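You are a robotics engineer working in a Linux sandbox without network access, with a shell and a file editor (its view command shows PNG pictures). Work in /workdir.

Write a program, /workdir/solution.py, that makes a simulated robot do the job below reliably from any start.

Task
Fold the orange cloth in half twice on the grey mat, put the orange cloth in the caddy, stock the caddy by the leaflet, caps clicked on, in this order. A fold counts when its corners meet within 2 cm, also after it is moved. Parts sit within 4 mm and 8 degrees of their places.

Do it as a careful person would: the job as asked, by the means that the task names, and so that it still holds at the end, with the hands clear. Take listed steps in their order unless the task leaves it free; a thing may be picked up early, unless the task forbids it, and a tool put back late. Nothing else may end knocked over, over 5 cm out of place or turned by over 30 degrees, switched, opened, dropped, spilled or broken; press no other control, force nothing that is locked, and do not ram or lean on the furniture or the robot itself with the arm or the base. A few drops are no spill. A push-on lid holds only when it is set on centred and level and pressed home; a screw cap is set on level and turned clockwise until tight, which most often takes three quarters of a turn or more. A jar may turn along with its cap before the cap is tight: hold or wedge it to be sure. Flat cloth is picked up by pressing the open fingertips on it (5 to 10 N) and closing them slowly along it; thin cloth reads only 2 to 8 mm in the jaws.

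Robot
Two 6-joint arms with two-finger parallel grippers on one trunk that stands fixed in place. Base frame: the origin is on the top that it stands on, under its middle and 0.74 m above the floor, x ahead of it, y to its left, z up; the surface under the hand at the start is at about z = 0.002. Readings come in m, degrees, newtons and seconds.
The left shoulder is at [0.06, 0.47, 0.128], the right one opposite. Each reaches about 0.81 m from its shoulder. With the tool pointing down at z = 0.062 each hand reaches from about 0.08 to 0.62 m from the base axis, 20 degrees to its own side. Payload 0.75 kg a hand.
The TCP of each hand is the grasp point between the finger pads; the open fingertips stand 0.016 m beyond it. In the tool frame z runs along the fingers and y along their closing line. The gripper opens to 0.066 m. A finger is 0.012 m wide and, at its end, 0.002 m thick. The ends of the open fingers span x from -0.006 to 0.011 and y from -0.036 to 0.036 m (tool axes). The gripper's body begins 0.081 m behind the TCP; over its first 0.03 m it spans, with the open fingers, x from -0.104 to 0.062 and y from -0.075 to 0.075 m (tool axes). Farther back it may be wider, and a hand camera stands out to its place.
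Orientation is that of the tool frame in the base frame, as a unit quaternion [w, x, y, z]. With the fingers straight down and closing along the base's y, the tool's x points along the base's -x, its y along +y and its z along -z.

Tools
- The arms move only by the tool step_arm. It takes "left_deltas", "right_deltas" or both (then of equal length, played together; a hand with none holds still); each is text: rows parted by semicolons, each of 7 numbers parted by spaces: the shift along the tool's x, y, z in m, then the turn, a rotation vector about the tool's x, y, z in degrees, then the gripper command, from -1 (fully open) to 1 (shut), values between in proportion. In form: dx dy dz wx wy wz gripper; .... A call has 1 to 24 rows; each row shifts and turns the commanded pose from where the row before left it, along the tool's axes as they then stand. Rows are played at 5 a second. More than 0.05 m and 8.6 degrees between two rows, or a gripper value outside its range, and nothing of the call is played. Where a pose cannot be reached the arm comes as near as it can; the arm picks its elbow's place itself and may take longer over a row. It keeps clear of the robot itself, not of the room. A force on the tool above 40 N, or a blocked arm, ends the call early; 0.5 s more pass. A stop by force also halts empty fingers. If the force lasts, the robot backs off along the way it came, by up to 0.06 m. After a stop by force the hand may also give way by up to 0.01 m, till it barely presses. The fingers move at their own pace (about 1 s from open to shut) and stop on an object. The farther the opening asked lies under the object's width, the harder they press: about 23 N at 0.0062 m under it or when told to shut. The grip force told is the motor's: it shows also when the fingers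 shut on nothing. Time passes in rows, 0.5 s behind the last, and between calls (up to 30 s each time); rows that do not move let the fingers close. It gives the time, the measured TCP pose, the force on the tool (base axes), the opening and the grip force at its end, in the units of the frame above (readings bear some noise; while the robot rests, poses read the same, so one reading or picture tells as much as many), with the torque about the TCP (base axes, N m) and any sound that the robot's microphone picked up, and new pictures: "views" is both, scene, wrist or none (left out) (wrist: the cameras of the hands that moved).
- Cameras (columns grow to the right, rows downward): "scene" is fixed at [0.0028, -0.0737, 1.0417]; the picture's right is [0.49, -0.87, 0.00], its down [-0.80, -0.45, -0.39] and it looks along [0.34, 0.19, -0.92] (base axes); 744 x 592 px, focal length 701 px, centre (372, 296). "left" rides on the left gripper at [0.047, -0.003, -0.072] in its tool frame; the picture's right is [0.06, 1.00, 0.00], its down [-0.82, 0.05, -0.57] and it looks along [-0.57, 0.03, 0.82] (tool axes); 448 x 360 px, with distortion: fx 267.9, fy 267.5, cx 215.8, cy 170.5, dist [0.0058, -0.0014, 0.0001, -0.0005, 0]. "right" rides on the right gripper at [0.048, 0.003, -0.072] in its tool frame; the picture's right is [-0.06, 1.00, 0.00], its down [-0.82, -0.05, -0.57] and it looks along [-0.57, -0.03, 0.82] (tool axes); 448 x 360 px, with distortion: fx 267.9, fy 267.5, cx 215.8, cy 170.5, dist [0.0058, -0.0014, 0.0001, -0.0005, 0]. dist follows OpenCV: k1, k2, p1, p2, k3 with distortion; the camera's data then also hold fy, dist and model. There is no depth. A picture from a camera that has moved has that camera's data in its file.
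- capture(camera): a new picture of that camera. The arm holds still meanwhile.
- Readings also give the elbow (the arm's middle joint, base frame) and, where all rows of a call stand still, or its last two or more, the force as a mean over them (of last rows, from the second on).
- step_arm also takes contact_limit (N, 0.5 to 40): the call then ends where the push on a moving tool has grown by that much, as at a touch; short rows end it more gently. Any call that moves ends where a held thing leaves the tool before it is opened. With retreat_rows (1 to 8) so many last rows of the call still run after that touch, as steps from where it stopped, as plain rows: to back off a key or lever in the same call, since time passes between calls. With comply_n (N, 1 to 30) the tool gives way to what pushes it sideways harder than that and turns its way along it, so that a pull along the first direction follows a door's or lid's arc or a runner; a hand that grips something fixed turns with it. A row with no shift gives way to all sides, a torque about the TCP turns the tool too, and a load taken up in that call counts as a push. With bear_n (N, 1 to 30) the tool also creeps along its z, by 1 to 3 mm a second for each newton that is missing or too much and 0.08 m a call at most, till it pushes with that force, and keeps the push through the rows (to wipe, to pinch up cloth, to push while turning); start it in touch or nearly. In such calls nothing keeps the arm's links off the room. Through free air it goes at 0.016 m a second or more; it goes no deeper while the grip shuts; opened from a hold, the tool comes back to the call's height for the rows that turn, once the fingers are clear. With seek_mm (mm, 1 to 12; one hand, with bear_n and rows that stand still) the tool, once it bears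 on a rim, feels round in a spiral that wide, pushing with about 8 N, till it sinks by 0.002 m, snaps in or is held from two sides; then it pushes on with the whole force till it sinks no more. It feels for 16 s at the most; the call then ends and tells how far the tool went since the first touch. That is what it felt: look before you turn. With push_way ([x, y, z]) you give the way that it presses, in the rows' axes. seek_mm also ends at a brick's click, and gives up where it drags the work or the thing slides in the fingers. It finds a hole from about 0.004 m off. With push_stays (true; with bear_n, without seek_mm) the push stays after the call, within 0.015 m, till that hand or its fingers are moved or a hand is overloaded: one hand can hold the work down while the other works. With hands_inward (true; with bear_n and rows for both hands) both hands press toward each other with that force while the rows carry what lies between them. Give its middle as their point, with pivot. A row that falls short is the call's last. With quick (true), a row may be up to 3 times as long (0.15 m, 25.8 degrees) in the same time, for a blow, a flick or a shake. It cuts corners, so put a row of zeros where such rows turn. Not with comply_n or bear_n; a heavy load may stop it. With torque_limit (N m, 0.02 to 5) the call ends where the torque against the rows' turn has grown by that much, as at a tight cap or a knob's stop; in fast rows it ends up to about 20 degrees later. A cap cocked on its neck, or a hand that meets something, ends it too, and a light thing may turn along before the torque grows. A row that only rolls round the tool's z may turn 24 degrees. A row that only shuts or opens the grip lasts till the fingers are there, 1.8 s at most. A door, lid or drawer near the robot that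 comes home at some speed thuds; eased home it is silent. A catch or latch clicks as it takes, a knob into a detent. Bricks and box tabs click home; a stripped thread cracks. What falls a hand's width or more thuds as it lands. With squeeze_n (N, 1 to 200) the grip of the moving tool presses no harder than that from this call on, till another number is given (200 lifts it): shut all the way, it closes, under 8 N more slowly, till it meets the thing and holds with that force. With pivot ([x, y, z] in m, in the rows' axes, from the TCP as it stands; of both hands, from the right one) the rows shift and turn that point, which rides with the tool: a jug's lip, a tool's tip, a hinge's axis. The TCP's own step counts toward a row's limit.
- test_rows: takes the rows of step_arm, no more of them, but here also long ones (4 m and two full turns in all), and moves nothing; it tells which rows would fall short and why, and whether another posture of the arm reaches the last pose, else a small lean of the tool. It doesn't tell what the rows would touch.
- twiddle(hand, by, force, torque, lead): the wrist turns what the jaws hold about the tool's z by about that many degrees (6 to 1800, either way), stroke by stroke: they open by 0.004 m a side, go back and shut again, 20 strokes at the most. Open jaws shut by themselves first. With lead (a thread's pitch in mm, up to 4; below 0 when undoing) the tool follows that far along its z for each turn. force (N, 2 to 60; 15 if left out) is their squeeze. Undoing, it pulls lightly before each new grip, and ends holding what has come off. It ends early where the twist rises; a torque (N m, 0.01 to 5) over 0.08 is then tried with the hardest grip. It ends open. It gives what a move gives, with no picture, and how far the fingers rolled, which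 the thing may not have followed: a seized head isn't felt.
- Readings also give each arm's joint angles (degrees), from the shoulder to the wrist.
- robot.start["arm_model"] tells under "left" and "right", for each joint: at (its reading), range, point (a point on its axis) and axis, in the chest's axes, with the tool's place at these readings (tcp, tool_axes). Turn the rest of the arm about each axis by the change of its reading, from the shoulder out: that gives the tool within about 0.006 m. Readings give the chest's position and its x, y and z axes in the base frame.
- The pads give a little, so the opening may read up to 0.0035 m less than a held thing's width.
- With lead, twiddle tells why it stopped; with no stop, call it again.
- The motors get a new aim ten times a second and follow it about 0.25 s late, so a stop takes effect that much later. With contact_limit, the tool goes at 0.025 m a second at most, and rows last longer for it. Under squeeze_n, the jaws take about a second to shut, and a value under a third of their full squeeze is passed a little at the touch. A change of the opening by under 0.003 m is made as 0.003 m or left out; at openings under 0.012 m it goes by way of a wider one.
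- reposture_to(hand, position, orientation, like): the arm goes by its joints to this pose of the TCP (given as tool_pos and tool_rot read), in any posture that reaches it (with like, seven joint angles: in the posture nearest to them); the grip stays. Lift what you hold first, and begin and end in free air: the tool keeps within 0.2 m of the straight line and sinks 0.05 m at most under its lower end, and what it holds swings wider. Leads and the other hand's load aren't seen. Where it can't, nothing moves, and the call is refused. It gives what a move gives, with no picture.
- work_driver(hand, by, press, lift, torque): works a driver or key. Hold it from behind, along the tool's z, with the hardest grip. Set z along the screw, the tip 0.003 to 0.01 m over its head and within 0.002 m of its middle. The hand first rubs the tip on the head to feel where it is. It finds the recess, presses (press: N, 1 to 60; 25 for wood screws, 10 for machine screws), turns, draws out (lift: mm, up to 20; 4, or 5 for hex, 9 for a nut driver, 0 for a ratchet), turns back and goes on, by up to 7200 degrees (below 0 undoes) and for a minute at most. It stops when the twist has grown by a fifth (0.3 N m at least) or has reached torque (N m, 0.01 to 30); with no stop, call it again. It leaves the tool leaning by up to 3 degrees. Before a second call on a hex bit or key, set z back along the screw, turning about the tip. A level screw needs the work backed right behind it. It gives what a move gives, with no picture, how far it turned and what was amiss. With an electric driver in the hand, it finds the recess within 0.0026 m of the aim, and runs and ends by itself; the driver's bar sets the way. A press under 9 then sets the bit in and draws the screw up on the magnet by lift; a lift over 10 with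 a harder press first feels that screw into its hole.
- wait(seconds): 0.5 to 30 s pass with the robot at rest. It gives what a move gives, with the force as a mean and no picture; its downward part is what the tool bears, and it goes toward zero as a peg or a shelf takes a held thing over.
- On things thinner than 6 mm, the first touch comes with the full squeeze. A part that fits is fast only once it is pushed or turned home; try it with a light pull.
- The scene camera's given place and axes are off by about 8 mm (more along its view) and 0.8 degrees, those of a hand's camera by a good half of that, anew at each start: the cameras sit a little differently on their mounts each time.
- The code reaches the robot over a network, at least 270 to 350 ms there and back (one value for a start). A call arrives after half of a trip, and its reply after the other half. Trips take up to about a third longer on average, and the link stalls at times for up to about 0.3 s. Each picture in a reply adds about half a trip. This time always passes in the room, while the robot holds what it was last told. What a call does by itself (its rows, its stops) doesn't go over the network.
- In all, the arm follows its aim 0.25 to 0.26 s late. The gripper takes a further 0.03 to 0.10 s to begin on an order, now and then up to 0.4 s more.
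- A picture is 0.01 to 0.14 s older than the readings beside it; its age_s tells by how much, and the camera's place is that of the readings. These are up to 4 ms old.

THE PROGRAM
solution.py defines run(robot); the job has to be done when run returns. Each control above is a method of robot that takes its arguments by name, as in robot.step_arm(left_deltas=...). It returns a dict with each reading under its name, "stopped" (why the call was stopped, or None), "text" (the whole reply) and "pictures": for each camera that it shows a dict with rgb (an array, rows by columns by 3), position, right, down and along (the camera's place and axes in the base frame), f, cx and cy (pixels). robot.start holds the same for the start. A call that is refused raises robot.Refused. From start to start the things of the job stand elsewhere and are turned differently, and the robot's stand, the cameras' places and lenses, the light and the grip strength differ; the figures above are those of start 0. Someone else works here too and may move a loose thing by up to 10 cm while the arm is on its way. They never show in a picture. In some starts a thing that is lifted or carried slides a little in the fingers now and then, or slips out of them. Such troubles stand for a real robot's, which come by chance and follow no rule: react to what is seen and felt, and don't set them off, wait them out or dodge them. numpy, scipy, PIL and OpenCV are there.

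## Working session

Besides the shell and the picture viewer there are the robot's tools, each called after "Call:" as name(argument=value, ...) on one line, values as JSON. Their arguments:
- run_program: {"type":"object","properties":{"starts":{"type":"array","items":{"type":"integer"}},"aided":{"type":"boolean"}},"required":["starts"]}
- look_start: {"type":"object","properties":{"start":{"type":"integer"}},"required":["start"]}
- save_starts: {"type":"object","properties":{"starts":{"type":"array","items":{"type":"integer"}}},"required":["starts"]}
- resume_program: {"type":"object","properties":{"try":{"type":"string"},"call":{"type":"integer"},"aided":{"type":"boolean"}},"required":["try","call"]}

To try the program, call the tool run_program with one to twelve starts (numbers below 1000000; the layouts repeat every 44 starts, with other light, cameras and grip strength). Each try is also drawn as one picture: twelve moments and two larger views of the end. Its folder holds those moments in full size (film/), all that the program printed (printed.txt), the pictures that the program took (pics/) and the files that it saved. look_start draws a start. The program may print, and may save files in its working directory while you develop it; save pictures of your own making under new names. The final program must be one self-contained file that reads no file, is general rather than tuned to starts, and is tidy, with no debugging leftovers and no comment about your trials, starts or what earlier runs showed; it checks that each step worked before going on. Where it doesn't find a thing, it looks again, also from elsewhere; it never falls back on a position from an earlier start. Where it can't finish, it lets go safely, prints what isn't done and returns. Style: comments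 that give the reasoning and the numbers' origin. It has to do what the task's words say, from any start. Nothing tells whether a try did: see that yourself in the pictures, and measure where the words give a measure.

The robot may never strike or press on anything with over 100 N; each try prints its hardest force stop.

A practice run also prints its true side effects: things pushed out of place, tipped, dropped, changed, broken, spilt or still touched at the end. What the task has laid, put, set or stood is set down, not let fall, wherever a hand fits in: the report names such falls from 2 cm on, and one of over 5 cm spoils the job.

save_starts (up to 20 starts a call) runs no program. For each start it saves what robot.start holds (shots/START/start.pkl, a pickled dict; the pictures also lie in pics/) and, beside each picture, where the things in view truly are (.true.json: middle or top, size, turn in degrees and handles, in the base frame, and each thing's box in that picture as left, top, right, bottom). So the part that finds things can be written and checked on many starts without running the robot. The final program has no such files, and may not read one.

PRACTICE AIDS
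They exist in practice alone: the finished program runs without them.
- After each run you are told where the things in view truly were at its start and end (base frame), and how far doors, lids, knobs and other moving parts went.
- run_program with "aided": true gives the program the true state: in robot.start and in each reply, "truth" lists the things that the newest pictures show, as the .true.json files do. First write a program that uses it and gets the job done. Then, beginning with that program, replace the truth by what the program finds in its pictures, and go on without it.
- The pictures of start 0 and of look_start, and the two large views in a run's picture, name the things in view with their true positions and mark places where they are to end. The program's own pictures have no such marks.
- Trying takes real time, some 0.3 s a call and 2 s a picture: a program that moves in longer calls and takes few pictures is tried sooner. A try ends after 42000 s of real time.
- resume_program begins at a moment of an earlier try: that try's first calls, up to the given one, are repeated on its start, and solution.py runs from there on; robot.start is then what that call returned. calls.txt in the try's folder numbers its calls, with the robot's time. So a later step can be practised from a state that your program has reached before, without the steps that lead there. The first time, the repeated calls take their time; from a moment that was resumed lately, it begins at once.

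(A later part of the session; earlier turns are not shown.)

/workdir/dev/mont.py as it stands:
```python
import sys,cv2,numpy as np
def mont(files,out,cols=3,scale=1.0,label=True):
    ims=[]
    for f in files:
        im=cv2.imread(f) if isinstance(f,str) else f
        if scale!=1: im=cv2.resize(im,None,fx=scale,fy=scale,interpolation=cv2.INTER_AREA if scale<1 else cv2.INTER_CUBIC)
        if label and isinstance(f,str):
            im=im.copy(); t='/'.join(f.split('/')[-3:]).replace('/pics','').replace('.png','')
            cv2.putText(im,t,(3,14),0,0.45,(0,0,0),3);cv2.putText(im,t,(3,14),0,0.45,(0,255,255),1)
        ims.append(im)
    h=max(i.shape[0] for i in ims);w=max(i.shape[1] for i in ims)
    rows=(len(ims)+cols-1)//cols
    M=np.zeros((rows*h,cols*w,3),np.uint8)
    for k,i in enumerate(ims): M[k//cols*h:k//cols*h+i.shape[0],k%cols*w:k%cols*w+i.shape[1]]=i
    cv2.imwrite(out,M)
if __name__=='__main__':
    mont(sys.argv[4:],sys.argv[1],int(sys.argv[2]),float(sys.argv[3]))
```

```bash
cd /workdir; cat src/f_sheet.py; cut -c1-260 runs/056_start4/dbg.txt | head -40
```

```text
# ---------------------------------------------------------------------------------------------
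# Seeing the cloth
# ---------------------------------------------------------------------------------------------

SIDE = 0.278        # of the cloth, as it measures lying flat
CLOTH_Z = 0.004     # the top of one layer on the mat


class Sheet:
    """The cloth's outline as the views show it at the height of an edge that lies on the mat."""

    @classmethod
    def seen_in(cls, views, middle, z=CLOTH_Z):
        """The largest orange thing round this place, or None."""
        grid = Map(middle - 0.36, middle + 0.36, 0.001)
        masks, seen = zip(*(grid.warp(view, view.orange(), z) for view in views))
        share = (np.array(masks) * seen).sum(0) / np.maximum(np.sum(seen, 0), 1)
        found = blobs(share > 0.5, 5000)
        dbg_views(views)  #DBG
        return cls(grid, ndimage.binary_fill_holes(found[0]), share, np.any(seen, 0)) if found else None

    def __init__(self, grid, mask, share, seen):
        self.grid, self.mask, self.share = grid, mask, share
        self.unseen = np.sum(grow(mask, 3) & ~seen)
        self.area = self.mask.sum() * self.grid.cell ** 2 / SIDE ** 2
        self.middle = self.grid.to_table(np.argwhere(self.mask).mean(0)[::-1], 0)
        rim = max(cv2.findContours(self.mask.astype(np.uint8), cv2.RETR_EXTERNAL, cv2.CHAIN_APPROX_NONE)[0], key=len)
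        self.yaw = cv2.minAreaRect(rim)[2]
        # The outline runs anticlockwise, with a point for each mm.
        rim = ndimage.gaussian_filter1d(rim[::-1, 0].astype(float), 1, 0, mode="wrap")
        run = np.r_[0, np.cumsum(norm(np.diff(rim, axis=0)))]
        self.rim = self.grid.to_table(np.stack([np.interp(np.arange(run[-1]), run, c) for c in rim.T], 1), 0)

    def border(self, way):
        """The straight line along the side that faces about this way, as (point, outward heading)."""
        way += wrap(self.yaw - way, 90)
        offsets = self.rim - self.middle
        out, along = offsets @ toward(way), offsets @ toward(way + 90)
        keep = (out > 0) & (np.abs(along) < 0.75 * np.abs(along).max())
        fit = least_squares(lambda line: line[0] + line[1] * along[keep] - out[keep], [np.median(out[keep]), 0],
                            loss="cauchy", f_scale=0.001).x
        return self.middle + toward(way) * fit[0], way - np.degrees(np.arctan(fit[1]))

    def frame(self, way):
        """Where the four borders meet, anticlockwise from the corner ahead and to the left."""
        lines = [self.border(way + 90 * k) for k in range(4)]
        normals = np.array([toward(h)[:2] for _, h in lines])
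        reach = np.array([p @ toward(h) for p, h in lines])
        return np.array([at_height(np.linalg.solve(normals[[k, k - 3]], reach[[k, k - 3]]), 0) for k in range(4)])

    def shape(self, way):
        """The frame's sides, and how far each of its corners lies off the outline."""
        frame = self.frame(way)
        return norm(frame - np.roll(frame, -1, 0)), np.array([norm(self.nearest(p) - p) for p in frame])

    def shift_in(self, view, near):
        """How far a close view has the outline round this place shifted, or None if it is not there."""
        along = unit(np.roll(self.rim, -3, 0) - np.roll(self.rim, 3, 0))
        points = self.rim + UP * CLOTH_Z
        keep = np.flatnonzero((norm(self.rim - at_height(near, 0)) < 0.05) & view.sees(points))[::2]
        points, outward = points[keep], np.cross(along[keep], UP)
        i, found, _ = view.find_edges(points, along[keep], outward, -view.tealness, 18, 0.15)
        beyond = ((view.on_plane(found, CLOTH_Z) - points[i]) * outward[i]).sum(1)
        # The second term keeps the shift from running along a straight edge.
        fit = least_squares(lambda shift: np.r_[outward[i, :2] @ shift - beyond, shift * 0.7], [0, 0],
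                            loss="cauchy", f_scale=0.001)
        dbg("shift", (fit.x * 1e3).round(1), np.sum(np.abs(fit.fun[:-2]) < 0.003), len(keep))  #DBG
        return np.r_[fit.x, 0] if np.sum(np.abs(fit.fun[:-2]) < 0.003) >= 0.35 * len(keep) else None

    def still_in(self, view, near):
        """Whether a close view has cloth and mat where they were. Raised cloth seems to reach further."""
        points = self.grid.points(CLOTH_Z)[::3, ::3]
        close = (norm(points - near) < 0.06) & view.sees(points)
        orange = sample(view.orange(), view.pixels(points), 0, False) > 0
        inside, outside = (close & mask[::3, ::3] for mask in (grow(self.mask, -7), ~grow(self.mask, 25)))
        dbg("still", orange[inside].sum(), inside.sum(), orange[outside].sum(), outside.sum())  #DBG
        return orange[inside].sum() >= 0.9 * inside.sum() and orange[outside].sum() <= 0.2 * outside.sum()

    def nearest(self, p):
        return self.rim[np.argmin(norm(self.rim - at_height(p, 0)))]

    def edge(self, p, way):
        """Where a line from p leaves the cloth, as a mean over the width of a pinch."""
        offsets = self.rim - at_height(p, 0)
        near = (np.abs(offsets @ toward(way + 90)) < 0.016) & (offsets @ toward(way) > 0)
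        return at_height(p, 0) + toward(way) * np.median(offsets[near] @ toward(way))

    def peaks(self):
        """Points of the outline that may be corners: (doubt, index in the outline, inward heading).

        A corner that lies free is sharp, square and at the same place in all views; the end of a
        fold is blunter, and as it stands higher the views disagree about it.
        """
        def chords(mm):
            return [unit(np.roll(self.rim, -sign * mm, 0) - self.rim) for sign in (1, -1)]

        def angles(mm):
            ahead, behind = chords(mm)
            return np.degrees(np.arctan2(np.cross(ahead, behind)[:, 2], (ahead * behind).sum(1))) % 360

        fine, mid, coarse = angles(5), angles(11), angles(22)
        disputed = ndimage.uniform_filter(4 * self.share * (1 - self.share), 21)
        result = []
        for k in np.flatnonzero((mid == ndimage.minimum_filter1d(mid, 31, mode="wrap")) & (mid < 145)):
            doubt = max(0, fine[k] - 105) + abs(mid[k] - 92) / 2 + abs(coarse[k] - 88) / 2
            doubt += 200 * sample(disputed, self.grid.to_cells(self.rim[k:k + 1]))[0]
            result.append((doubt, k, heading(sum(chords(22))[k])))
        return sorted(result)

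    def hems(self):
        """Pairs of peaks that may be the ends of one hem, as (doubt, [(corner, along the hem, across it)] * 2).

        Between neighbouring corners the outline is no longer than the hem and winds little; on
        its way to the opposite corner it has to get round a third one.
        """
        ways = np.roll(self.rim, -8, 0) - np.roll(self.rim, 8, 0)
        ways = np.degrees(np.arctan2(ways[:, 1], ways[:, 0]))
        winding = np.abs(wrap(np.roll(ways, -1) - ways))
        result = []
        for (doubt, i, inward), (other_doubt, j, other_inward) in itertools.permutations(self.peaks()[:8], 2):
            between_them = np.arange(i, i + (j - i) % len(self.rim)) % len(self.rim)
            chord = self.rim[j] - self.rim[i]
            if 0.1 < norm(chord) < SIDE + 0.012 and len(between_them) < 0.55 * len(self.rim):
                ends = (self.rim[i], inward - 45, inward + 45), (self.rim[j], other_inward + 45, other_inward - 45)
                askew = abs(wrap(ends[0][1] - heading(chord))) + abs(wrap(ends[1][1] - heading(-chord)))
                doubts = (doubt, other_doubt, askew / 6, winding[between_them[18:-18]].sum() / 5,
                          max(0, len(between_them) - 1000 * SIDE) / 2, 300 * max(0, 0.18 - norm(chord)))
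                dbg_hem(ends, doubts)  #DBG
                result.append((sum(doubts), ends))
        return sorted(result, key=lambda hem: hem[0])


def hems_in(view, near, outward):
    """How far out from a place the outline lies, and the hem of a layer on top that ends short of it.

    Seen from outside, that hem is a thin dark line. Both may run a little askew.
    """
    out, along = np.arange(-0.035, 0.025, 0.00025), np.arange(-0.035, 0.036, 0.001)[:, None]
    falls, lines = [], []
    for slope in np.arange(-0.2, 0.21, 0.02):
        points = near + (out + slope * along)[..., None] * toward(outward) + along[..., None] * toward(outward + 90)
        seen, pixels = view.sees(points), view.pixels(points)
        tealness, light = ((sample(image, pixels) * seen).sum(0) / np.maximum(seen.sum(0), 1) for image in (view.tealness, view.light))
        enough = ndimage.minimum_filter1d(seen.sum(0), 13) > 20
        falls.append((np.roll(tealness, -4) - np.roll(tealness, 4)) * enough)
        lines.append((np.minimum(np.roll(light, -5), np.roll(light, 5)) - light) * enough)
    outline = out[6 + np.argmax(np.max(falls, 0)[6:-6])]
    darkness = np.max(lines, 0) * (out < outline - 0.003) * (out > max(out[6], outline - 0.028))
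    dbg("hems %.1f %.1f %.3f" % (outline * 1e3, out[darkness.argmax()] * 1e3, darkness.max()), np.sort(darkness[np.abs(out - out[darkness.argmax()]) > .003])[-1].round(3))  #DBG
    return outline, out[darkness.argmax()] if darkness.max() > 0.02 else outline


def work_place(world):
    """Where the cloth is spread: as far left as the mat, the caddy and the right hand's reach allow."""
    x, y, _ = world.pose("mat")[0]
    caddy = world.point("caddy", box_points(BLOCK[0], TRAY[1], 1))[:, 1].min()
    return np.array([x - 0.035, min(0.03, y + MAT_HALF[0] - 0.004, caddy - 0.02) - SIDE / 2 - 0.016, 0])


def look_at_cloth(arms, caddy_first=False):
    """Three views from nearly straight above, turned so that the fingers hide different parts.

    If they miss some of the cloth, more are added from round about.
    """
    arms.jaws.update(dict.fromkeys(SHOULDER, FULL_OPENING))
    place, tray, views = work_place(arms.world), arms.world.point("caddy", TRAY_MIDDLE), []
    on_mat = [("right", place + [*offset, 0]) for offset in ((0.03, 0), (0.03, 0.1), (0, -0.12), (-0.08, 0.03))]
    at_caddy = [("left", tray + [*offset, 0]) for offset in ((0, 0), (-0.1, -0.08))]
    for side, target in at_caddy + on_mat if caddy_first else on_mat + at_caddy:
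        others, fresh = {other: PARKED[other] for other in SHOULDER if other != side}, []
        for turn in (60, 0, -60):
            pose = looking_at(target, heading(target - SHOULDER[side]) + turn, -20, 0.245)
            if reachable(side, *pose):
                travel(arms, {side: pose, **({} if fresh else others)}, look=True)
                fresh.append(arms.view(side))
        arms.world.adjust(fresh, ("mat", "caddy"), CLOSE)
        views += fresh
        sheet = Sheet.seen_in(views, target)
        if sheet and sheet.unseen < 150:
            break
    if not sheet:
        raise Trouble("the cloth was not found")
    return sheet
pinch variant {}
resumed /workdir/runs/031_start4/state_strip_95.pkl 0.0005000000000000004
  1  314 r n23 [ 0.4039 -0.1965  0.2299] e [-1.3  1.2 -0.8  0.5  0.6 -0.3] F [5.0, 8.7, 2.3] op 0.066 0.2  
  1  314 l n23 [0.2976 0.3605 0.2565] e [-0.2 -0.3  2.5 -0.2  0.1  0.3] F [-3.5, 0.6, -2.6] op 0.066 0.0  
  2  319 r n23 [ 0.3108 -0.1098  0.2295] e [ 1.3 -2.  -1.1 -0.1 -0.8  0.2] F [6.6, 6.6, 3.5] op 0.066 0.2  
plan [{'l': [367, -44, -113, 40, 0], 'r': [321, -152, 67, 15, 0]}, {'l': [367, -44, -113, 40, 15], 'r': [321, -152, 67, 15, 0]}, {'l': [460, 0, -88, 40, 15], 'r': [464, -116, 92, 20, 0]}, {'l': [365, -3, -88, 40, 15], 'r': [369, -119, 92, 15, 0]}, {'l': [263, 
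  3  324 l n13 [0.2982 0.3614 0.2543] e [ 0.4  0.6  0.3  0.1  0.2 -0.2] F [2.5, -0.7, 2.3] op 0.066 0.1  
  3  324 r n13 [ 0.277  -0.4396  0.2532] e [-0.6  1.1 -0.9  0.3  0.9 -0.2] F [3.5, 1.4, 2.6] op 0.0316 0.0  
  4  329 l n21 [ 0.3682 -0.0483  0.062 ] e [ 3.2  0.2  3.9  0.1 -0.7 -0. ] F [1.2, -0.6, 3.7] op 0.066 0.0  
  4  329 r n21 [ 0.3286 -0.1305  0.0549] e [-1.9 -1.7 -1.3 -0.8 -0.1  0.2] F [-0.9, -1.0, 0.8] op 0.0316 0.0  
pinch start uvz [[5, 144, 5], [-2, 139, 4], [2, -139, 3], [10, -135, 4]] [[-100, 16, 62], [-9, 12, 55]] 0.066 0.0316
  6  332 l n5 [ 0.3665 -0.0583  0.045 ] e [ 1.5 -9.1 22.4 -2.9 -0.6  0.5] F [2.2, -1.9, 17.1] op 0.066 0.1  
  7  333 l n2 [ 0.3652 -0.0562  0.0366] e [ 0.3 -7.2 18.1 -2.  -0.2  0.3] F [0.4, -2.8, 25.3] op 0.066 0.0  
  8  334 l n2 [ 0.3648 -0.0528  0.0302] e [-0.2 -4.  11.9 -1.1 -0.6  0.3] F [0.4, -2.2, 30.6] op 0.066 0.1  
  9  335 l n2 [ 0.3665 -0.0429  0.0099] e [ 1.8  5.3 -8.1  0.8 -0.2 -0.8] F [-2.7, 3.9, 1.0] op 0.066 0.1  ['stopped in row 2 (left hand): the force on the tool passed its limit at 80 N (the readings are from after the stop); the commanded pose is now the meas
 10  337 l n2 [ 0.3642 -0.0516  0.0187] e [-0.7 -3.   4.4 -0.6 -0.4  0.2] F [3.2, -5.2, -3.4] op 0.066 0.1  
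 11  339 l n10 [ 0.3682 -0.038   0.01  ] e [-4.7 -6.4 -8.8 -0.8 -0.1 -0.1] F [3.6, -6.3, 2.1] op 0.066 0.1 {'bear_n': 2, 'push_way': [0.6486, -0.0101, 0.7611]} 
drag [ 3.9 13.7 -8.7]
 12  341 l n3 [ 0.3687 -0.0348  0.0098] e [-2.6 -3.9 -0.2 -0.5  0.2  0.2] F [4.6, -8.7, 4.7] op 0.066 0.0 {'bear_n': 2, 'push_way': [0.6583, -0.0176, 0.7525]} 
drag [ 4.5 16.9 -8.8]
pinch back uvz [[1, 138, 6], [-2, 139, 5], [2, -139, 3], [-1, -135, 5]] [[-113, 12, 10], [-1, 11, 39]] 0.066 0.0316
hems -8.0 -13.5 0.178 0.007
pinch hems -0.00799999999999998 -0.013499999999999984
 15  344 r n4 [ 0.3282 -0.1297  0.0173] e [-1.6  0.4  1.  -0.4 -0.   0.4] F [-0.2, 1.1, 2.3] op 0.0316 0.0  
 16  345 r n2 [ 0.3296 -0.1305  0.0121] e [-0.2 -0.7 -0.2  0.2  0.1 -0.1] F [0.3, 0.9, 2.9] op 0.0316 0.1  
 17  346 r n2 [ 0.3291 -0.131   0.0076] e [-0.7 -1.  -0.7 -0.2  0.4 -0.1] F [-1.4, -1.3, 1.2] op 0.0316 0.0  
 18  348 r n5 [ 0.3306 -0.1294  0.0057] e [ 1.4  1.5 -2.   0.4 -0.4 -0.2] F [-3.9, -5.1, 14.2] op 0.0316 0.0 {'bear_n': 5, 'push_way': [0.2535, -0.0049, 0.9673], 'squeeze_n': 200} 
 20  351 r n1 [ 0.3305 -0.1287  0.0056] e [-0.2  0.7 -0.1  0.  -0.3  0.1] F [-3.5, -5.1, 10.4] op 0.002 20.4 {'bear_n': 5, 'push_way': [0.2625, -0.001, 0.9649], 'squeeze_n': 20} 
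pinch shut uvz [[6, 130, 5], [-2, 138, 5], [4, -135, 3], [5, -125, 5]] [[-114, 12, 10], [-12, 14, 6]] 0.066 0.002
 22  353 l n3 [ 0.3721 -0.0371  0.0098] e [ 5.8  4.1 -0.2  0.3  0.4  0.8] F [-6.5, 6.9, 12.9] op 0.066 0.1 {'bear_n': 2, 'push_way': [0.6643, -0.0212, 0.7471]} 
drag [ 2.7 -3.2 -0.2]
 23  354 l n3 [ 0.3727 -0.039   0.0099] e [ 3.   3.5  0.2  0.6 -0.6 -0.4] F [-5.4, 6.9, 6.2] op 0.066 0.0 {'bear_n': 2, 'push_way': [0.6631, -0.0126, 0.7484]} 
drag [ 3.3 -5.1 -0.1]
 24  356 l n5 [ 0.3706 -0.0371  0.0526] e [-2.1  1.8 -7.3  0.3  0.1 -0.2] F [1.0, -0.7, -4.1] op 0.066 0.1  
pinch off uvz [[6, 130, 5], [-2, 138, 5], [4, -135, 3], [5, -125, 5]] [[-112, 14, 53], [-12, 14, 6]] 0.066 0.002
 27  358 r n1 [ 0.3293 -0.1309  0.0092] e [-0.5 -1.  -4.1  0.   0.1 -0. ] F [1.4, 1.8, -3.9] op 0.002 20.5  
 28  360 r n6 [ 0.3195 -0.1544  0.0218] e [-0.5 -1.5 -4.5 -0.  -0.  -0.1] F [3.1, 5.3, -2.1] op 0.002 20.2  
pinch pulled uvz [[30, 128, 3], [-2, 138, 5], [4, -135, 3], [26, -123, 3]] [[-111, 15, 55], [16, 14, 22]] 0.066 0.002
 31  363 l n2 [ 0.3654 -0.0429  0.0527] e [-1.3  0.9 -0.5  0.4  0.1 -0.4] F [-4.4, 5.9, -0.1] op 0.0422 0.1  
 32  365 l n5 [ 0.367  -0.0462  0.0208] e [ 0.2 -2.2  0.6 -0.2  0.  -0.1] F [-0.6, 0.6, 1.6] op 0.0391 0.0  
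```

```bash
cd /workdir; cat src/c_arm.py src/d_room.py
```

```text
# ---------------------------------------------------------------------------------------------
# Moving the arms
# ---------------------------------------------------------------------------------------------

ROWS_PER_CALL = 24
ROW_TURN = 6.0      # of the 8.6 degrees that a row may turn; the rest is room for the trailing
TRAVEL = 0.03       # m a row (0.15 m/s) in free air
GIVE = 0.2          # degrees that a joint's reading lags for each N m, measured against the table
SAFE_Z = 0.19       # the fingertips then clear the tallest part, 0.118, with a cap in them


def trailing(side, joints, way):
    """How far each joint's command lies ahead of its reading; way (-1 to 1) is how it last turned.

    Measured in free air: the friction has a fixed part and one that grows with the load, and the
    shoulder also droops under the load.
    """
    load = gravity_torque(side, joints)
    friction = np.array([0.12, 0.15, 0.1, 0.12, 0.12, 0.12]) + np.array([0, 0.1, 0.07, 0, 0, 0]) * np.abs(load)
    return way * friction - np.array([0, 0.17, 0, 0, 0, 0]) * load


class Arms:
    """Both arms, addressed in true poses.

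    Rows are steps from the last command, which is never told. It is taken to lie ahead of the
    joint readings by the trailing, so each move also makes up for what the one before fell short.
    """

    def __init__(self, robot, world):
        self.robot, self.world, self.reply = robot, world, robot.start
        self.way = {side: np.zeros(6) for side in SHOULDER}
        self.snaps = 0      # heard so far
        self.lead = {}      # of a command that was left beyond something firm
        self.jaws = {side: self.opening(side) for side in SHOULDER}

    def joints(self, side):
        return inverse(side, *read_pose(self.reply, side))

    def pose(self, side):
        return self.world.tool_pose(side, self.joints(side))

    def tip(self, side):
        p, R = self.pose(side)
        return p + R @ TIP

    def opening(self, side):
        return self.reply[side + "_opening"]

    def told(self, side):
        """The joint readings that the last command would give in free air."""
        return self.joints(side) + self.lead.get(side, 0)

    def play(self, tracks, look=False, tied=False, **options):
        """Run equally long tracks of (joint readings, opening), one per hand, as rows.

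        Says whether they ran to their end. What hands fall short that are tied to something is
        not made up for: that would wind the soft arms up, and they would spring when let go.
        """
        steps = [self.steps(side, track) for side, track in tracks.items()]
        rows = []
        for together in zip(*steps):    # a step that is too long for one row is split
            parts = 1 + int(max(max(norm(shift) / 0.049, norm(turn) / 8.5) for shift, turn, _ in together))
            rows += [[" ".join(f"{v:.6f}" for v in (*shift @ rot(turn * k / parts) / parts, *turn / parts, grip))
                      for shift, turn, grip in together] for k in range(parts)]
        for first in range(0, len(rows), ROWS_PER_CALL):
            lines = zip(*rows[first:first + ROWS_PER_CALL])
            last = first + ROWS_PER_CALL >= len(rows)
            self.reply = self.robot.step_arm(**{side + "_deltas": "; ".join(own) for side, own in zip(tracks, lines)},
                                             views="wrist" if look and last else "none", **options)
            self.snaps += "snap" in self.reply["text"]
            dbg_move(self, {s: t[first:first + ROWS_PER_CALL] or t for s, t in tracks.items()}, options)  #DBG
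            if self.reply["stopped"] or "out of reach" in self.reply["text"]:
                return False
        if tied:
            self.lead.update({side: track[-1][0] - self.joints(side) for side, track in tracks.items()})
        return True

    def steps(self, side, track):
        """(shift, turn, gripper command) from each command of the track to the next."""
        before, steps = self.told(side), []
        self.lead.pop(side, None)
        p0, R0 = forward(side, before + trailing(side, before, self.way[side]))[:2]
        for joints, self.jaws[side] in track:
            # A joint that is asked for a tenth of a degree or more counts as turning that way.
            self.way[side] = np.clip(self.way[side] + 20 * (joints - before), -1, 1)
            p, R = forward(side, joints + trailing(side, joints, self.way[side]))[:2]
            steps.append((R0.T @ (p - p0), rotvec(R0.T @ R), np.clip(1 - 2 * self.jaws[side] / FULL_OPENING, -1, 1)))
            before, p0, R0 = joints, p, R
        return steps

    def track(self, routes, step):
        """Tracks along routes of poses; the hands pass their n-th poses at the same time."""
        tracks = {side: [] for side in routes}
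        here = {side: self.world.tool_pose(side, self.told(side)) for side in routes}
        *_, last = legs = list(zip(*routes.values()))
        for leg in legs:
            count = 0 if leg is not last else 1
            for side, end in zip(routes, leg):
                swing, roll = swing_and_roll(side, here[side], end)
                count = max(count, norm(end[0] - here[side][0]) / step, np.hypot(norm(swing), roll) / ROW_TURN)
            count = int(np.ceil(count - 1e-3))
            for side, end in zip(routes, leg):
                poses = between(side, here[side], end, np.linspace(0, 1, count + 1)[1:])
                tracks[side] += [(self.world.joints_for(side, pose), self.jaws[side]) for pose in poses]
                here[side] = end
        return tracks

    def move_all(self, routes, step=TRAVEL, rest=0, look=False, **options):
        tracks = self.track(routes, step)
        # A picture is up to 0.14 s older than its readings, so the hand rests a row before it.
        rest = max(rest, int(look))
        return self.play({side: t + t[-1:] * rest for side, t in tracks.items()}, look, **options)

    def move(self, side, *route, **options):
        return self.move_all({side: route}, **options)

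    def set_jaws(self, openings, rows=1, look=False, **options):
        tracks = {side: [(self.joints(side), o)
                         for o in np.linspace(self.jaws[side], opening, rows + 1)[1:]]
                  for side, opening in openings.items()}
        return self.play(tracks, look, **options)

    def settle(self, poses, within=0.001, tries=3):
        """Move again till the fingertips lie this close to where the poses put them."""
        for _ in range(tries):
            off = {side: [pose] for side, pose in poses.items()
                   if norm(self.tip(side) - pose[0] - pose[1] @ TIP) > within}
            if off:
                self.move_all(off, rest=1)

    def push(self, side, pose, force=0.0, rows=4):
        """Go to a pose that may be blocked, and press down on it with this force.

        Each joint is led by its own share of the load. A command that merely lies lower would
        tilt the soft arm and drag the work sideways.
        """
        start, end = self.told(side), self.world.joints_for(side, pose)
        end = end - GIVE * force * jacobian(side, end)[2]
        track = [(joints, self.jaws[side]) for joints in np.linspace(start, end, rows + 1)[1:]]
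        self.play({side: track + track[-1:]}, tied=True)

    def view(self, side):
        """The hand's picture at the end of the last move, or a new one."""
        if side not in self.reply.get("pictures", {}):
            self.reply = {**self.reply, "pictures": self.robot.capture(camera=side)["pictures"]}
        return View(self.reply, side, self.world)

    def look(self, poses):
        self.move_all({side: [pose] for side, pose in poses.items()}, look=True)
        return [self.view(side) for side in poses]


# ---------------------------------------------------------------------------------------------
# The first look round
# ---------------------------------------------------------------------------------------------

def survey_pose(x, y, yaw):
    return np.array([x, y, 0.27]), tool_rot(yaw, -12)


# Places over the table from which the cameras cover all that the hands can reach. The fingers hide
# the lower corners of a picture, so the views overlap and turn.
SURVEY = [{"left": survey_pose(*left), "right": survey_pose(*right)} for left, right in (
    ((0.33, 0.42, 0), (0.27, -0.16, 10)), ((0.30, 0.24, 0), (0.25, -0.30, 40)),
    ((0.33, 0.20, -50), (0.36, -0.34, 90)), ((0.27, 0.32, -110), (0.20, -0.22, -10)),
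    ((0.30, 0.42, -150), (0.40, -0.26, 130)), ((0.42, 0.36, -120), (0.30, -0.22, 60)))]
ELSEWHERE = [survey_pose(*place) for place in (
    (0.26, 0.50, 20), (0.40, 0.46, -60), (0.38, 0.24, 60), (0.28, 0.16, 40), (0.22, 0.14, -60),
    (0.26, 0.10, -140), (0.16, 0.24, -150), (0.24, 0.30, 170))]
PARKED = {"left": (np.array([0.30, 0.36, 0.27]), tool_rot(-20)),
          "right": (np.array([0.28, -0.44, 0.27]), tool_rot(20))}


def check_poses(side, target, turns, leans, height):
    """Reachable poses that look at the target from several sides."""
    outward = heading(target - SHOULDER[side])
    poses = [looking_at(target, outward + turn, lean, height) for turn, lean in zip(turns, leans)]
    return [pose for pose in poses if reachable(side, *pose) and pose[0][0] < 0.45]


def survey(arms):
    """Find the mat and the caddy, and calibrate both arms on them. Gives the views."""
    world = arms.world
    arms.set_jaws({side: FULL_OPENING for side in SHOULDER})
    views = [view for poses in SURVEY for view in arms.look(poses)]
    for side in SHOULDER:
        own = [view for view in views if view.side == side]
        world.mounts[side] = (np.mean([v.given_mount[0] for v in own], 0),
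                              Rotation.from_matrix([v.given_mount[1] for v in own]).mean().as_matrix())
        world.learn_cast(own)
    world.adjust(views, ("fingers",), WIDE)

    mat = find_rectangle(views, View.grey, MAT_HALF, MAT_TOP)
    if mat is None:
        raise Trouble("the mat was not found")
    world.put("mat", *mat)
    if not find_caddy(world, [view for view in views if view.side == "left"], ("mat",)):
        raise Trouble("the caddy was not found")
    world.adjust(views, ("mat", "caddy"), WIDE, keep=False)

    # Lower and leaning postures, like those of the work, pin the joints' zeros down.
    middle = world.pose("mat")[0]
    for offset, turns, leans in (((0.12, 0.1), (-25, 25), (25, 10)), ((-0.1, 0.1), (-70, 0, 70), (0, 20, 0)),
                                 ((0.1, -0.1), (-40, 40), (-15, 15))):
        for pose in check_poses("right", middle + [*offset, 0], turns, leans, 0.16):
            views += arms.look({"right": pose})
    arms.move("right", PARKED["right"])
    for target, turns, leans in ((world.point("caddy", SOCKETS.mean(0)), (-100, -35, 35, 100), (0, -15, 0, 0)),
                                 (middle + [-0.05, 0.13, 0], (-20, 15), (15, 30)),
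                                 (middle + [0.08, 0.08, 0], (0,), (35,))):
        for pose in check_poses("left", target, turns, leans, 0.18):
            views += arms.look({"left": pose})
    arms.move("left", PARKED["left"])
    world.adjust(views, ("mat", "caddy"), WIDE)
    return views
# ---------------------------------------------------------------------------------------------
# Keeping clear of things
# ---------------------------------------------------------------------------------------------


def box_points(low, high, spacing=0.014):
    ticks = [np.linspace(a, b, 2 + int((b - a) / spacing)) for a, b in zip(low, high)]
    grid = np.stack(np.meshgrid(*ticks), -1).reshape(-1, 3)
    return grid[((grid == low) | (grid == high)).any(1)]


def box_distance(points, low, high):
    beyond = np.maximum(low - points, points - high)
    return norm(np.maximum(beyond, 0)) + np.minimum(beyond.max(-1), 0)


def post_distance(points, foot, radius, height):
    """Distance from an upright cylinder."""
    out, up = norm(points[..., :2] - foot[:2]) - radius, points[..., 2] - foot[2] - height
    return np.hypot(np.maximum(out, 0), np.maximum(up, 0)) + np.minimum(np.maximum(out, up), 0)


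# Pictures show the gripper's body as a cross within its stated box: the fingers' rail, a housing
# on a stalk, the camera opposite it, and the wrist behind them (tool frame).
HAND_BOXES = np.array([[[-0.035, -0.075, -0.125], [0.035, 0.075, -0.081]],
                       [[-0.106, -0.027, -0.145], [-0.035, 0.027, -0.081]],
                       [[0.035, -0.013, -0.1], [0.064, 0.013, -0.065]],
                       [[-0.038, -0.038, -0.24], [0.038, 0.038, -0.125]]])
BODY_POINTS = np.vstack([box_points(*box) for box in HAND_BOXES])
FOREARM_RADIUS = 0.045


def finger_points(opening):
    """Points round both fingers, which widen from their ends as finger_lines() tells."""
    back = np.linspace(0, 0.09, 16)[:, None, None]
    across, out = np.linspace(0, 1, 5)[:, None], np.linspace(0, 1, 3)
    x = (0.0074 + 0.18 * back) * across + np.maximum(-0.0028 - 0.363 * back, -0.033) * (1 - across)
    y = opening / 2 + np.minimum(0.002 + 0.511 * back, 0.042) * out
    finger = np.stack(np.broadcast_arrays(x, y, TIP[2] - back), -1).reshape(-1, 3)
    return np.vstack([finger, finger * [1, -1, 1]])


def forearm_points(side, pose):
    elbow, wrist = forward(side, inverse(side, *pose))[2][2:4]
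    return np.linspace(elbow, wrist, 9)


def hands_gap(poses):
    """The room between the two hands and their forearms."""
    gaps = []
    for side, other in itertools.permutations(poses):
        (p, R), (q, S) = poses[side], poses[other]
        for points, radius in ((p + BODY_POINTS[::2] @ R.T, 0), (forearm_points(side, (p, R)), FOREARM_RADIUS)):
            gaps += [box_distance((points - q) @ S, *box).min() - radius for box in HAND_BOXES]
    left, right = (forearm_points(side, poses[side]) for side in SHOULDER)
    return min(*gaps, norm(left[:, None] - right).min() - 2 * FOREARM_RADIUS)


class Room:
    """What stands on the table."""

    def __init__(self, world):
        self.world = world
        self.feet, self.stocked = {}, {}    # of the parts: on the table, and in the caddy's frame

    def parts(self):
        return {**self.feet, **{name: self.world.point("caddy", own) for name, own in self.stocked.items()}}

    def on_table(self, p):
        """Whether a part can stand here: beside the caddy, short of the leaflet, within reach."""
        return (box_distance(self.world.own("caddy", p), BLOCK[0], TRAY[1]) > 0.003
                and -0.08 < p[0] < self.world.pose("mat")[0][0] + 0.21
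                and 0.09 < norm((p - SHOULDER["left"])[:2]) < 0.68)

    def distance(self, points, skip=()):
        # The leaflet leans back by 36 degrees from about the mat's far edge, on the caddy's side.
        mat = self.world.pose("mat")[0]
        leaflet = np.maximum((mat[0] + 0.168 - points[:, 0]) * 0.81 + points[:, 2] * 0.59,
                             mat[1] + 0.21 - points[:, 1])
        found = [leaflet, mat[0] + 0.36 - points[:, 0], post_distance(points, np.zeros(3), 0.045, 1)]
        found += [post_distance(points, shoulder, 0.075, 0.06) for shoulder in SHOULDER.values()]
        own = self.world.own("caddy", points)
        inside_tray = (TRAY_HALF - np.abs(own - TRAY_MIDDLE)[:, :2]).min(1)
        found += [box_distance(own, *BLOCK), np.maximum(box_distance(own, *TRAY), inside_tray)]
        for name, foot in self.parts().items():
            if name not in skip:
                found += [post_distance(points, foot, *post) for post in PARTS[name].posts]
        return np.min(found, 0)

    def clearance(self, pose, opening, skip=()):
        """The least room round the hand. The table counts only for what is not a finger."""
        p, R = pose
        body, fingers = p + BODY_POINTS @ R.T, p + finger_points(opening) @ R.T
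        return min(body[:, 2].min(), self.distance(np.vstack([body, fingers]), skip).min())


def tip_pose(tip, angles):
    """The TCP pose that has the fingertips' end at this place; angles as tool_rot() takes them."""
    R = tool_rot(*angles)
    return tip - R @ TIP, R


def strain(side, pose):
    """A cost, in the measure of degrees of tilt, that grows as the elbow straightens."""
    return 3 * max(0, 62 - inverse(side, *pose)[2]) if reachable(side, *pose) else np.inf


def wrist_roll(side, place):
    return inverse(side, *tip_pose(*place))[5]


def stances(room, side, choices, opening, rises=(0,), skip=(), most=30):
    """The usable ones among (cost, fingertip place, angles), best first, also when so much higher."""
    rated = [(cost + np.hypot(*angles[1:]) + max(strain(side, tip_pose(tip + UP * h, angles)) for h in rises),
              tip, angles) for cost, tip, angles in choices]
    usable = []
    for cost, tip, angles in sorted(rated, key=lambda choice: choice[0]):
        if cost == np.inf or len(usable) == most:
            break
        clear = min(room.clearance(tip_pose(tip + UP * h, angles), opening, skip) for h in rises)
        if clear > 0.008:
            usable.append((cost + 3000 * max(0, 0.022 - clear), tip, angles))
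    return sorted(usable, key=lambda choice: choice[0])


def good_stances(room, choices, opening, rises=(0,)):
    """For one hand or two that leave each other room: {side: (fingertip place, angles)}, best first.

    There is one for each way round that the wrists can be rolled.
    """
    each = [[(cost, place, wrist_roll(side, place) > 0)
             for cost, *place in stances(room, side, options, opening, rises, most=60)]
            for side, options in choices.items()]
    given = set()
    for together in sorted(itertools.product(*each), key=lambda pair: sum(choice[0] for choice in pair)):
        _, places, rolls = zip(*together)
        poses = {side: tip_pose(*place) for side, place in zip(choices, places)}
        if rolls not in given and (len(poses) == 1 or hands_gap(poses) > 0.02):
            given.add(rolls)
            yield dict(zip(choices, places))


def best_stance(room, choices, opening, rises=(0,)):
    return next(good_stances(room, choices, opening, rises), None)


def aloft(side, pose):
    """The pose lifted to the safe height, and drawn toward the shoulder if that overstretches the arm."""
    p, R = at_height(pose[0], max(pose[0][2], SAFE_Z)), pose[1]
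    while inverse(side, p, R)[2] < 42:
        p = p + 0.005 * unit(at_height(SHOULDER[side] - p, 0))
    return p, R


def travel(arms, goals, look=False):
    """Up to the safe height, across and down. A hand that would be in the way is parked first."""
    def routes(ends):
        return {side: [aloft(side, arms.pose(side)), aloft(side, end), end] for side, end in ends.items()}

    def roomy(ends):
        ways = {side: [arms.pose(side)] * 9 for side in SHOULDER}
        ways.update({side: between(side, *route[:2], np.linspace(0.2, 1, 8)) + route[2:]
                     for side, route in routes(ends).items()})
        return all(hands_gap(dict(zip(ways, poses))) > 0.015 for poses in zip(*ways.values()))

    if not roomy(goals):
        arms.move_all(routes(PARKED))
    return arms.move_all(routes(goals), look=look)
```

```bash
cd /workdir; grep -E "^(pinch|sheet|cloth|leg|laid|plan)" runs/054_start4/dbg.txt | cut -c1-420; cat dev/m.sh dev/sv.py; python dev/sv.py '054_start4' S_ 5 0.5
```

```text
pinch variant {}
plan [{'l': [367, -44, -113, 40, 0], 'r': [321, -151, 67, 15, 0]}, {'l': [367, -44, -113, 40, 15], 'r': [321, -151, 67, 15, 0]}, {'l': [460, 0, -88, 40, 15], 'r': [464, -116, 92, 20, 0]}, {'l': [365, -3, -88, 40, 15], 'r': [369, -119, 92, 15, 0]}, {'l': [263, -7, -88, 40, 0], 'r': [267, -123, 92, 15, 0]}, {'l': [251, -7, -88, 40, 0], 'r': [255, -123, 92, 15, 0]}]
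pinch start uvz [[4, 144, 5], [-2, 139, 4], [2, -139, 3], [10, -135, 4]] [[-104, 14, 58], [-10, 13, 57]] 0.0316 0.032
pinch back uvz [[-5, 133, 8], [-2, 139, 6], [2, -139, 3], [-14, -136, 5]] [[-128, 12, 10], [-10, 13, 55]] 0.032 0.032
pinch shift -0.0007380070810452429
pinch shut uvz [[-2, 125, 7], [4, 130, 6], [13, -122, 3], [-5, -123, 5]] [[-129, 12, 10], [-13, 15, 6]] 0.0316 0.0024
pinch off uvz [[-1, 126, 6], [4, 130, 6], [13, -122, 3], [-5, -123, 5]] [[-126, 13, 52], [-13, 15, 6]] 0.0316 0.0024
pinch pulled uvz [[14, 120, 6], [18, 124, 6], [23, -126, 3], [6, -124, 5]] [[-125, 13, 57], [13, 11, 24]] 0.0316 0.002
pinch hung uvz [[8, 17, 37], [13, 16, 26], [14, -20, 27], [-24, -33, 21]] [[-102, 8, 150], [12, 10, 153]] 0.0034 0.002
laid with [0.0034, 0.002] [[1.6, -3.8, 5.0], [0.8, 4.9, 3.1]]
cloth [[371, -102, 10], [379, -107, 7], [371, -102, 3], [373, -71, 3]] 0.26 0.037 sides [32 10 10 31] diag [ 7 37]
sheet packet 0.274 [148, 167, 139, 140] [7, 5, 24, 6] MIS 36 unseen 0
# m.sh N tags cols scale: last N resumes
cd /workdir; L=$(ls -d runs/* | tail -$1); for d in $L; do echo ${d##*/}; grep -h "^pinch\|^sheet\|^cloth\|Error\|^## [A-Z]" $d/dbg.txt | sed 's/^pinch //; s/, / /g' | cut -c1-150; done; python3 dev/sv.py "$(echo $L | sed 's/runs\///g; s/ /,/g')" ${2:-S_} ${3:-5} ${4:-0.45}
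"""sv.py 'runglob,runglob' pattern cols scale : montage of saved debug images"""
import sys,glob;sys.path.insert(0,'/workdir/dev')
from mont import mont
fs=[f for r in sys.argv[1].split(',') for d in sorted(glob.glob('/workdir/runs/'+r)) for f in sorted(set(g for p in sys.argv[2].split(',') for g in glob.glob(d+'/dbg/*'+p+'*.jpg')))]
mont(fs,'/workdir/dev/v/a.png',int(sys.argv[3]),float(sys.argv[4]),False);print(len(fs))
8
```

View /workdir/dev/v/a.png

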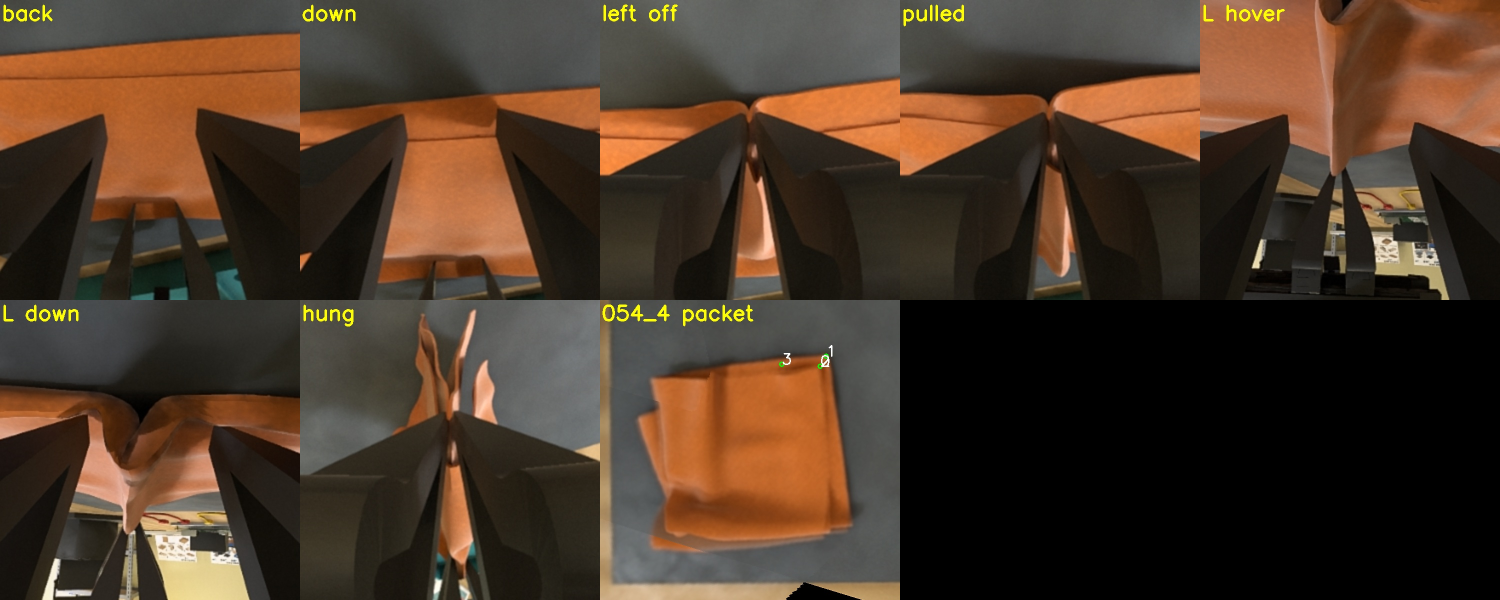

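```bash
cd /workdir; for r in 055 057; do grep -E "^(pinch|drag|hems)" runs/${r}_start4/dbg.txt | cut -c1-150 | head -12; done; grep -n "def tool_rot" -A12 src/a_kin.py; grep -n "^TIP\|^MAT_TOP" src/*.py; cat dev/x23.py | tail -22
```

```text
pinch variant {'PINCHED': 1}
pinch start uvz [[5, 144, 5], [-2, 139, 4], [2, -139, 3], [10, -135, 4]] [[-103, 15, 63], [-10, 15, 56]] 0.0316 0.032
pinch back uvz [[-1, 122, 7], [-3, 139, 5], [-2, -138, 3], [0, -118, 5]] [[-122, 10, 10], [-9, 15, 54]] 0.002 0.032
pinch shift -0.0005949455022024114
pinch shut uvz [[8, 107, 6], [5, 128, 5], [8, -125, 3], [9, -99, 4]] [[-125, 11, 11], [-13, 14, 6]] 0.0017 0.0031
pinch off uvz [[10, 107, 6], [5, 128, 5], [8, -125, 3], [9, -99, 4]] [[-120, 9, 48], [-13, 14, 6]] 0.0258 0.0031
pinch pulled uvz [[27, 104, 6], [17, 125, 5], [21, -124, 3], [26, -101, 5]] [[-119, 10, 50], [14, 12, 24]] 0.0258 0.0031
pinch hung uvz [[27, 21, 50], [16, 19, 26], [18, -12, 24], [21, -11, 47]] [[-106, 14, 150], [11, 13, 153]] 0.0031 0.0031
pinch variant {'OUTER': 0.001, 'PULL': 0.04}
pinch start uvz [[4, 144, 5], [-2, 139, 4], [2, -139, 3], [10, -135, 4]] [[-100, 16, 63], [-9, 14, 56]] 0.066 0.0316
drag [ 0.4 14.   0.2]
drag [ 1.7 19.2  0. ]
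pinch back uvz [[-9, 136, 7], [-2, 139, 6], [2, -139, 3], [-4, -134, 5]] [[-122, 9, 10], [1, 11, 36]] 0.066 0.0316
hems -7.7 -20.0 0.183 0.004
pinch hems -0.007749999999999979 -0.01999999999999999
pinch shut uvz [[-3, 128, 8], [-1, 137, 5], [3, -138, 3], [0, -122, 5]] [[-124, 9, 10], [-20, 13, 6]] 0.066 0.002
drag [ 3.3 -3.5 -0. ]
drag [ 4.4 -5.2 -0.3]
pinch off uvz [[-1, 128, 8], [-1, 137, 5], [3, -138, 3], [-1, -123, 5]] [[-121, 13, 52], [-20, 13, 6]] 0.066 0.002
pinch pulled uvz [[36, 128, 3], [-1, 137, 5], [3, -138, 3], [37, -121, 3]] [[-121, 13, 54], [23, 15, 23]] 0.066 0.002
85:def tool_rot(yaw, lean=0.0, bank=0.0):
86-    """Fingers down with the camera looking along yaw; lean swings the tips forward along yaw.
87-
88-    The closing line stays level, so that both fingertips meet a flat top together, unless bank
89-    swings the tips to the left.
90-    """
91-    return rot_z(yaw) @ rot([bank, 0, 0]) @ rot_y(-lean) @ FINGERS_DOWN
92-
93-
94-def forward(side, q):
95-    """TCP position and rotation at joint angles q, with each joint's point and axis."""
96-    base = rot_z(q[0])
97-    upper = base @ rot_y(q[1])
src/a_kin.py:36:TIP = np.array([0.0023, 0.0, 0.016])
src/b_view.py:8:MAT_TOP = 0.002
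def main(robot):
    globals().update(variant(VARS))
    arms,e=dbg_resume(robot);room=Room(arms.world);KEEP[0]=1;op=OPL
    sh=look_at_cloth(arms);q=sh.frame(STRIP_WAY);o,c=(q[1]+q[2])/2,(q[0]+q[3])/2;out=heading(o-c);u=toward(out)
    eo=at_height(sh.edge(o-u*.05,out),.005);ec=at_height(sh.edge(c+u*.05,out+180),.005)
    ch={'left':margin_choices(ec-u*DRAG,out,INS),'right':[x for x in edge_choices(eo-u*(DRAG-.004),out+180) if FLIP is None or (abs(wrap(x[2][0]-out))<90)==FLIP]}
    line=ch['left'][0][1]-ch['right'][0][1];turn=wrap(PACKET_WAY+90-heading(line),180);mid=work_place(room.world)+[-.1,.06,0]
    ends={s:mid+g*rot_z(turn)@line/2 for s,g in zip(SHOULDER,(1,-1))}
    plan=plan_laying(room,ch,op,ends,dict.fromkeys(SHOULDER,turn),PACKET_WAY,glide(SIDE/2,.07));st=plan[0]
    (lt,la),(rt,ra)=st['left'],st['right'];arms.jaws.update(left=op,right=OPR);L={'left':(lt+u*DRAG,la)}
    travel(arms,{**raised(L,.055),**raised({'right':(rt+u*DRAG,ra)},.07)})
    lower(arms,L,.005);bear(arms,'left',op,5,squeeze_n=200);bear(arms,'left',0,1,squeeze_n=20)
    arms.move_all(one_step(raised(L,.012)),tied=True);arms.move_all(one_step(raised({'left':(lt,la)},LZ)),step=.006,rest=1,tied=True)
    arms.move_all(one_step(raised({'right':(rt,ra)},.06)),look=True);snap(arms,'dragged');rel(arms,'dragged',u)
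    R={'right':(rt,ra)}
    lower(arms,R,RZ-.004);snap(arms,'down');arms.set_jaws({'right':0},squeeze_n=20)
    arms.move_all(one_step(raised(st,.05)),step=.008,tied=True)
    arms.move_all({s:[tip_pose(*p)] for s,p in plan[1].items()},step=.015,rest=2,tied=True);rel(arms,'hung',u)
    lay(arms,plan)
    sh=look_at_cloth(arms);dbg_look(arms,sh,2)
INS=.016;DRAG=.05;OPR=.044;LZ=.025;RZ=.016;OPL=.044;FLIP=False
VARS=[dict(INS=.026,RZ=.012),dict(INS=.008,OPL=.036,RZ=.012),dict(INS=.036,OPL=.036,RZ=.012)]
```

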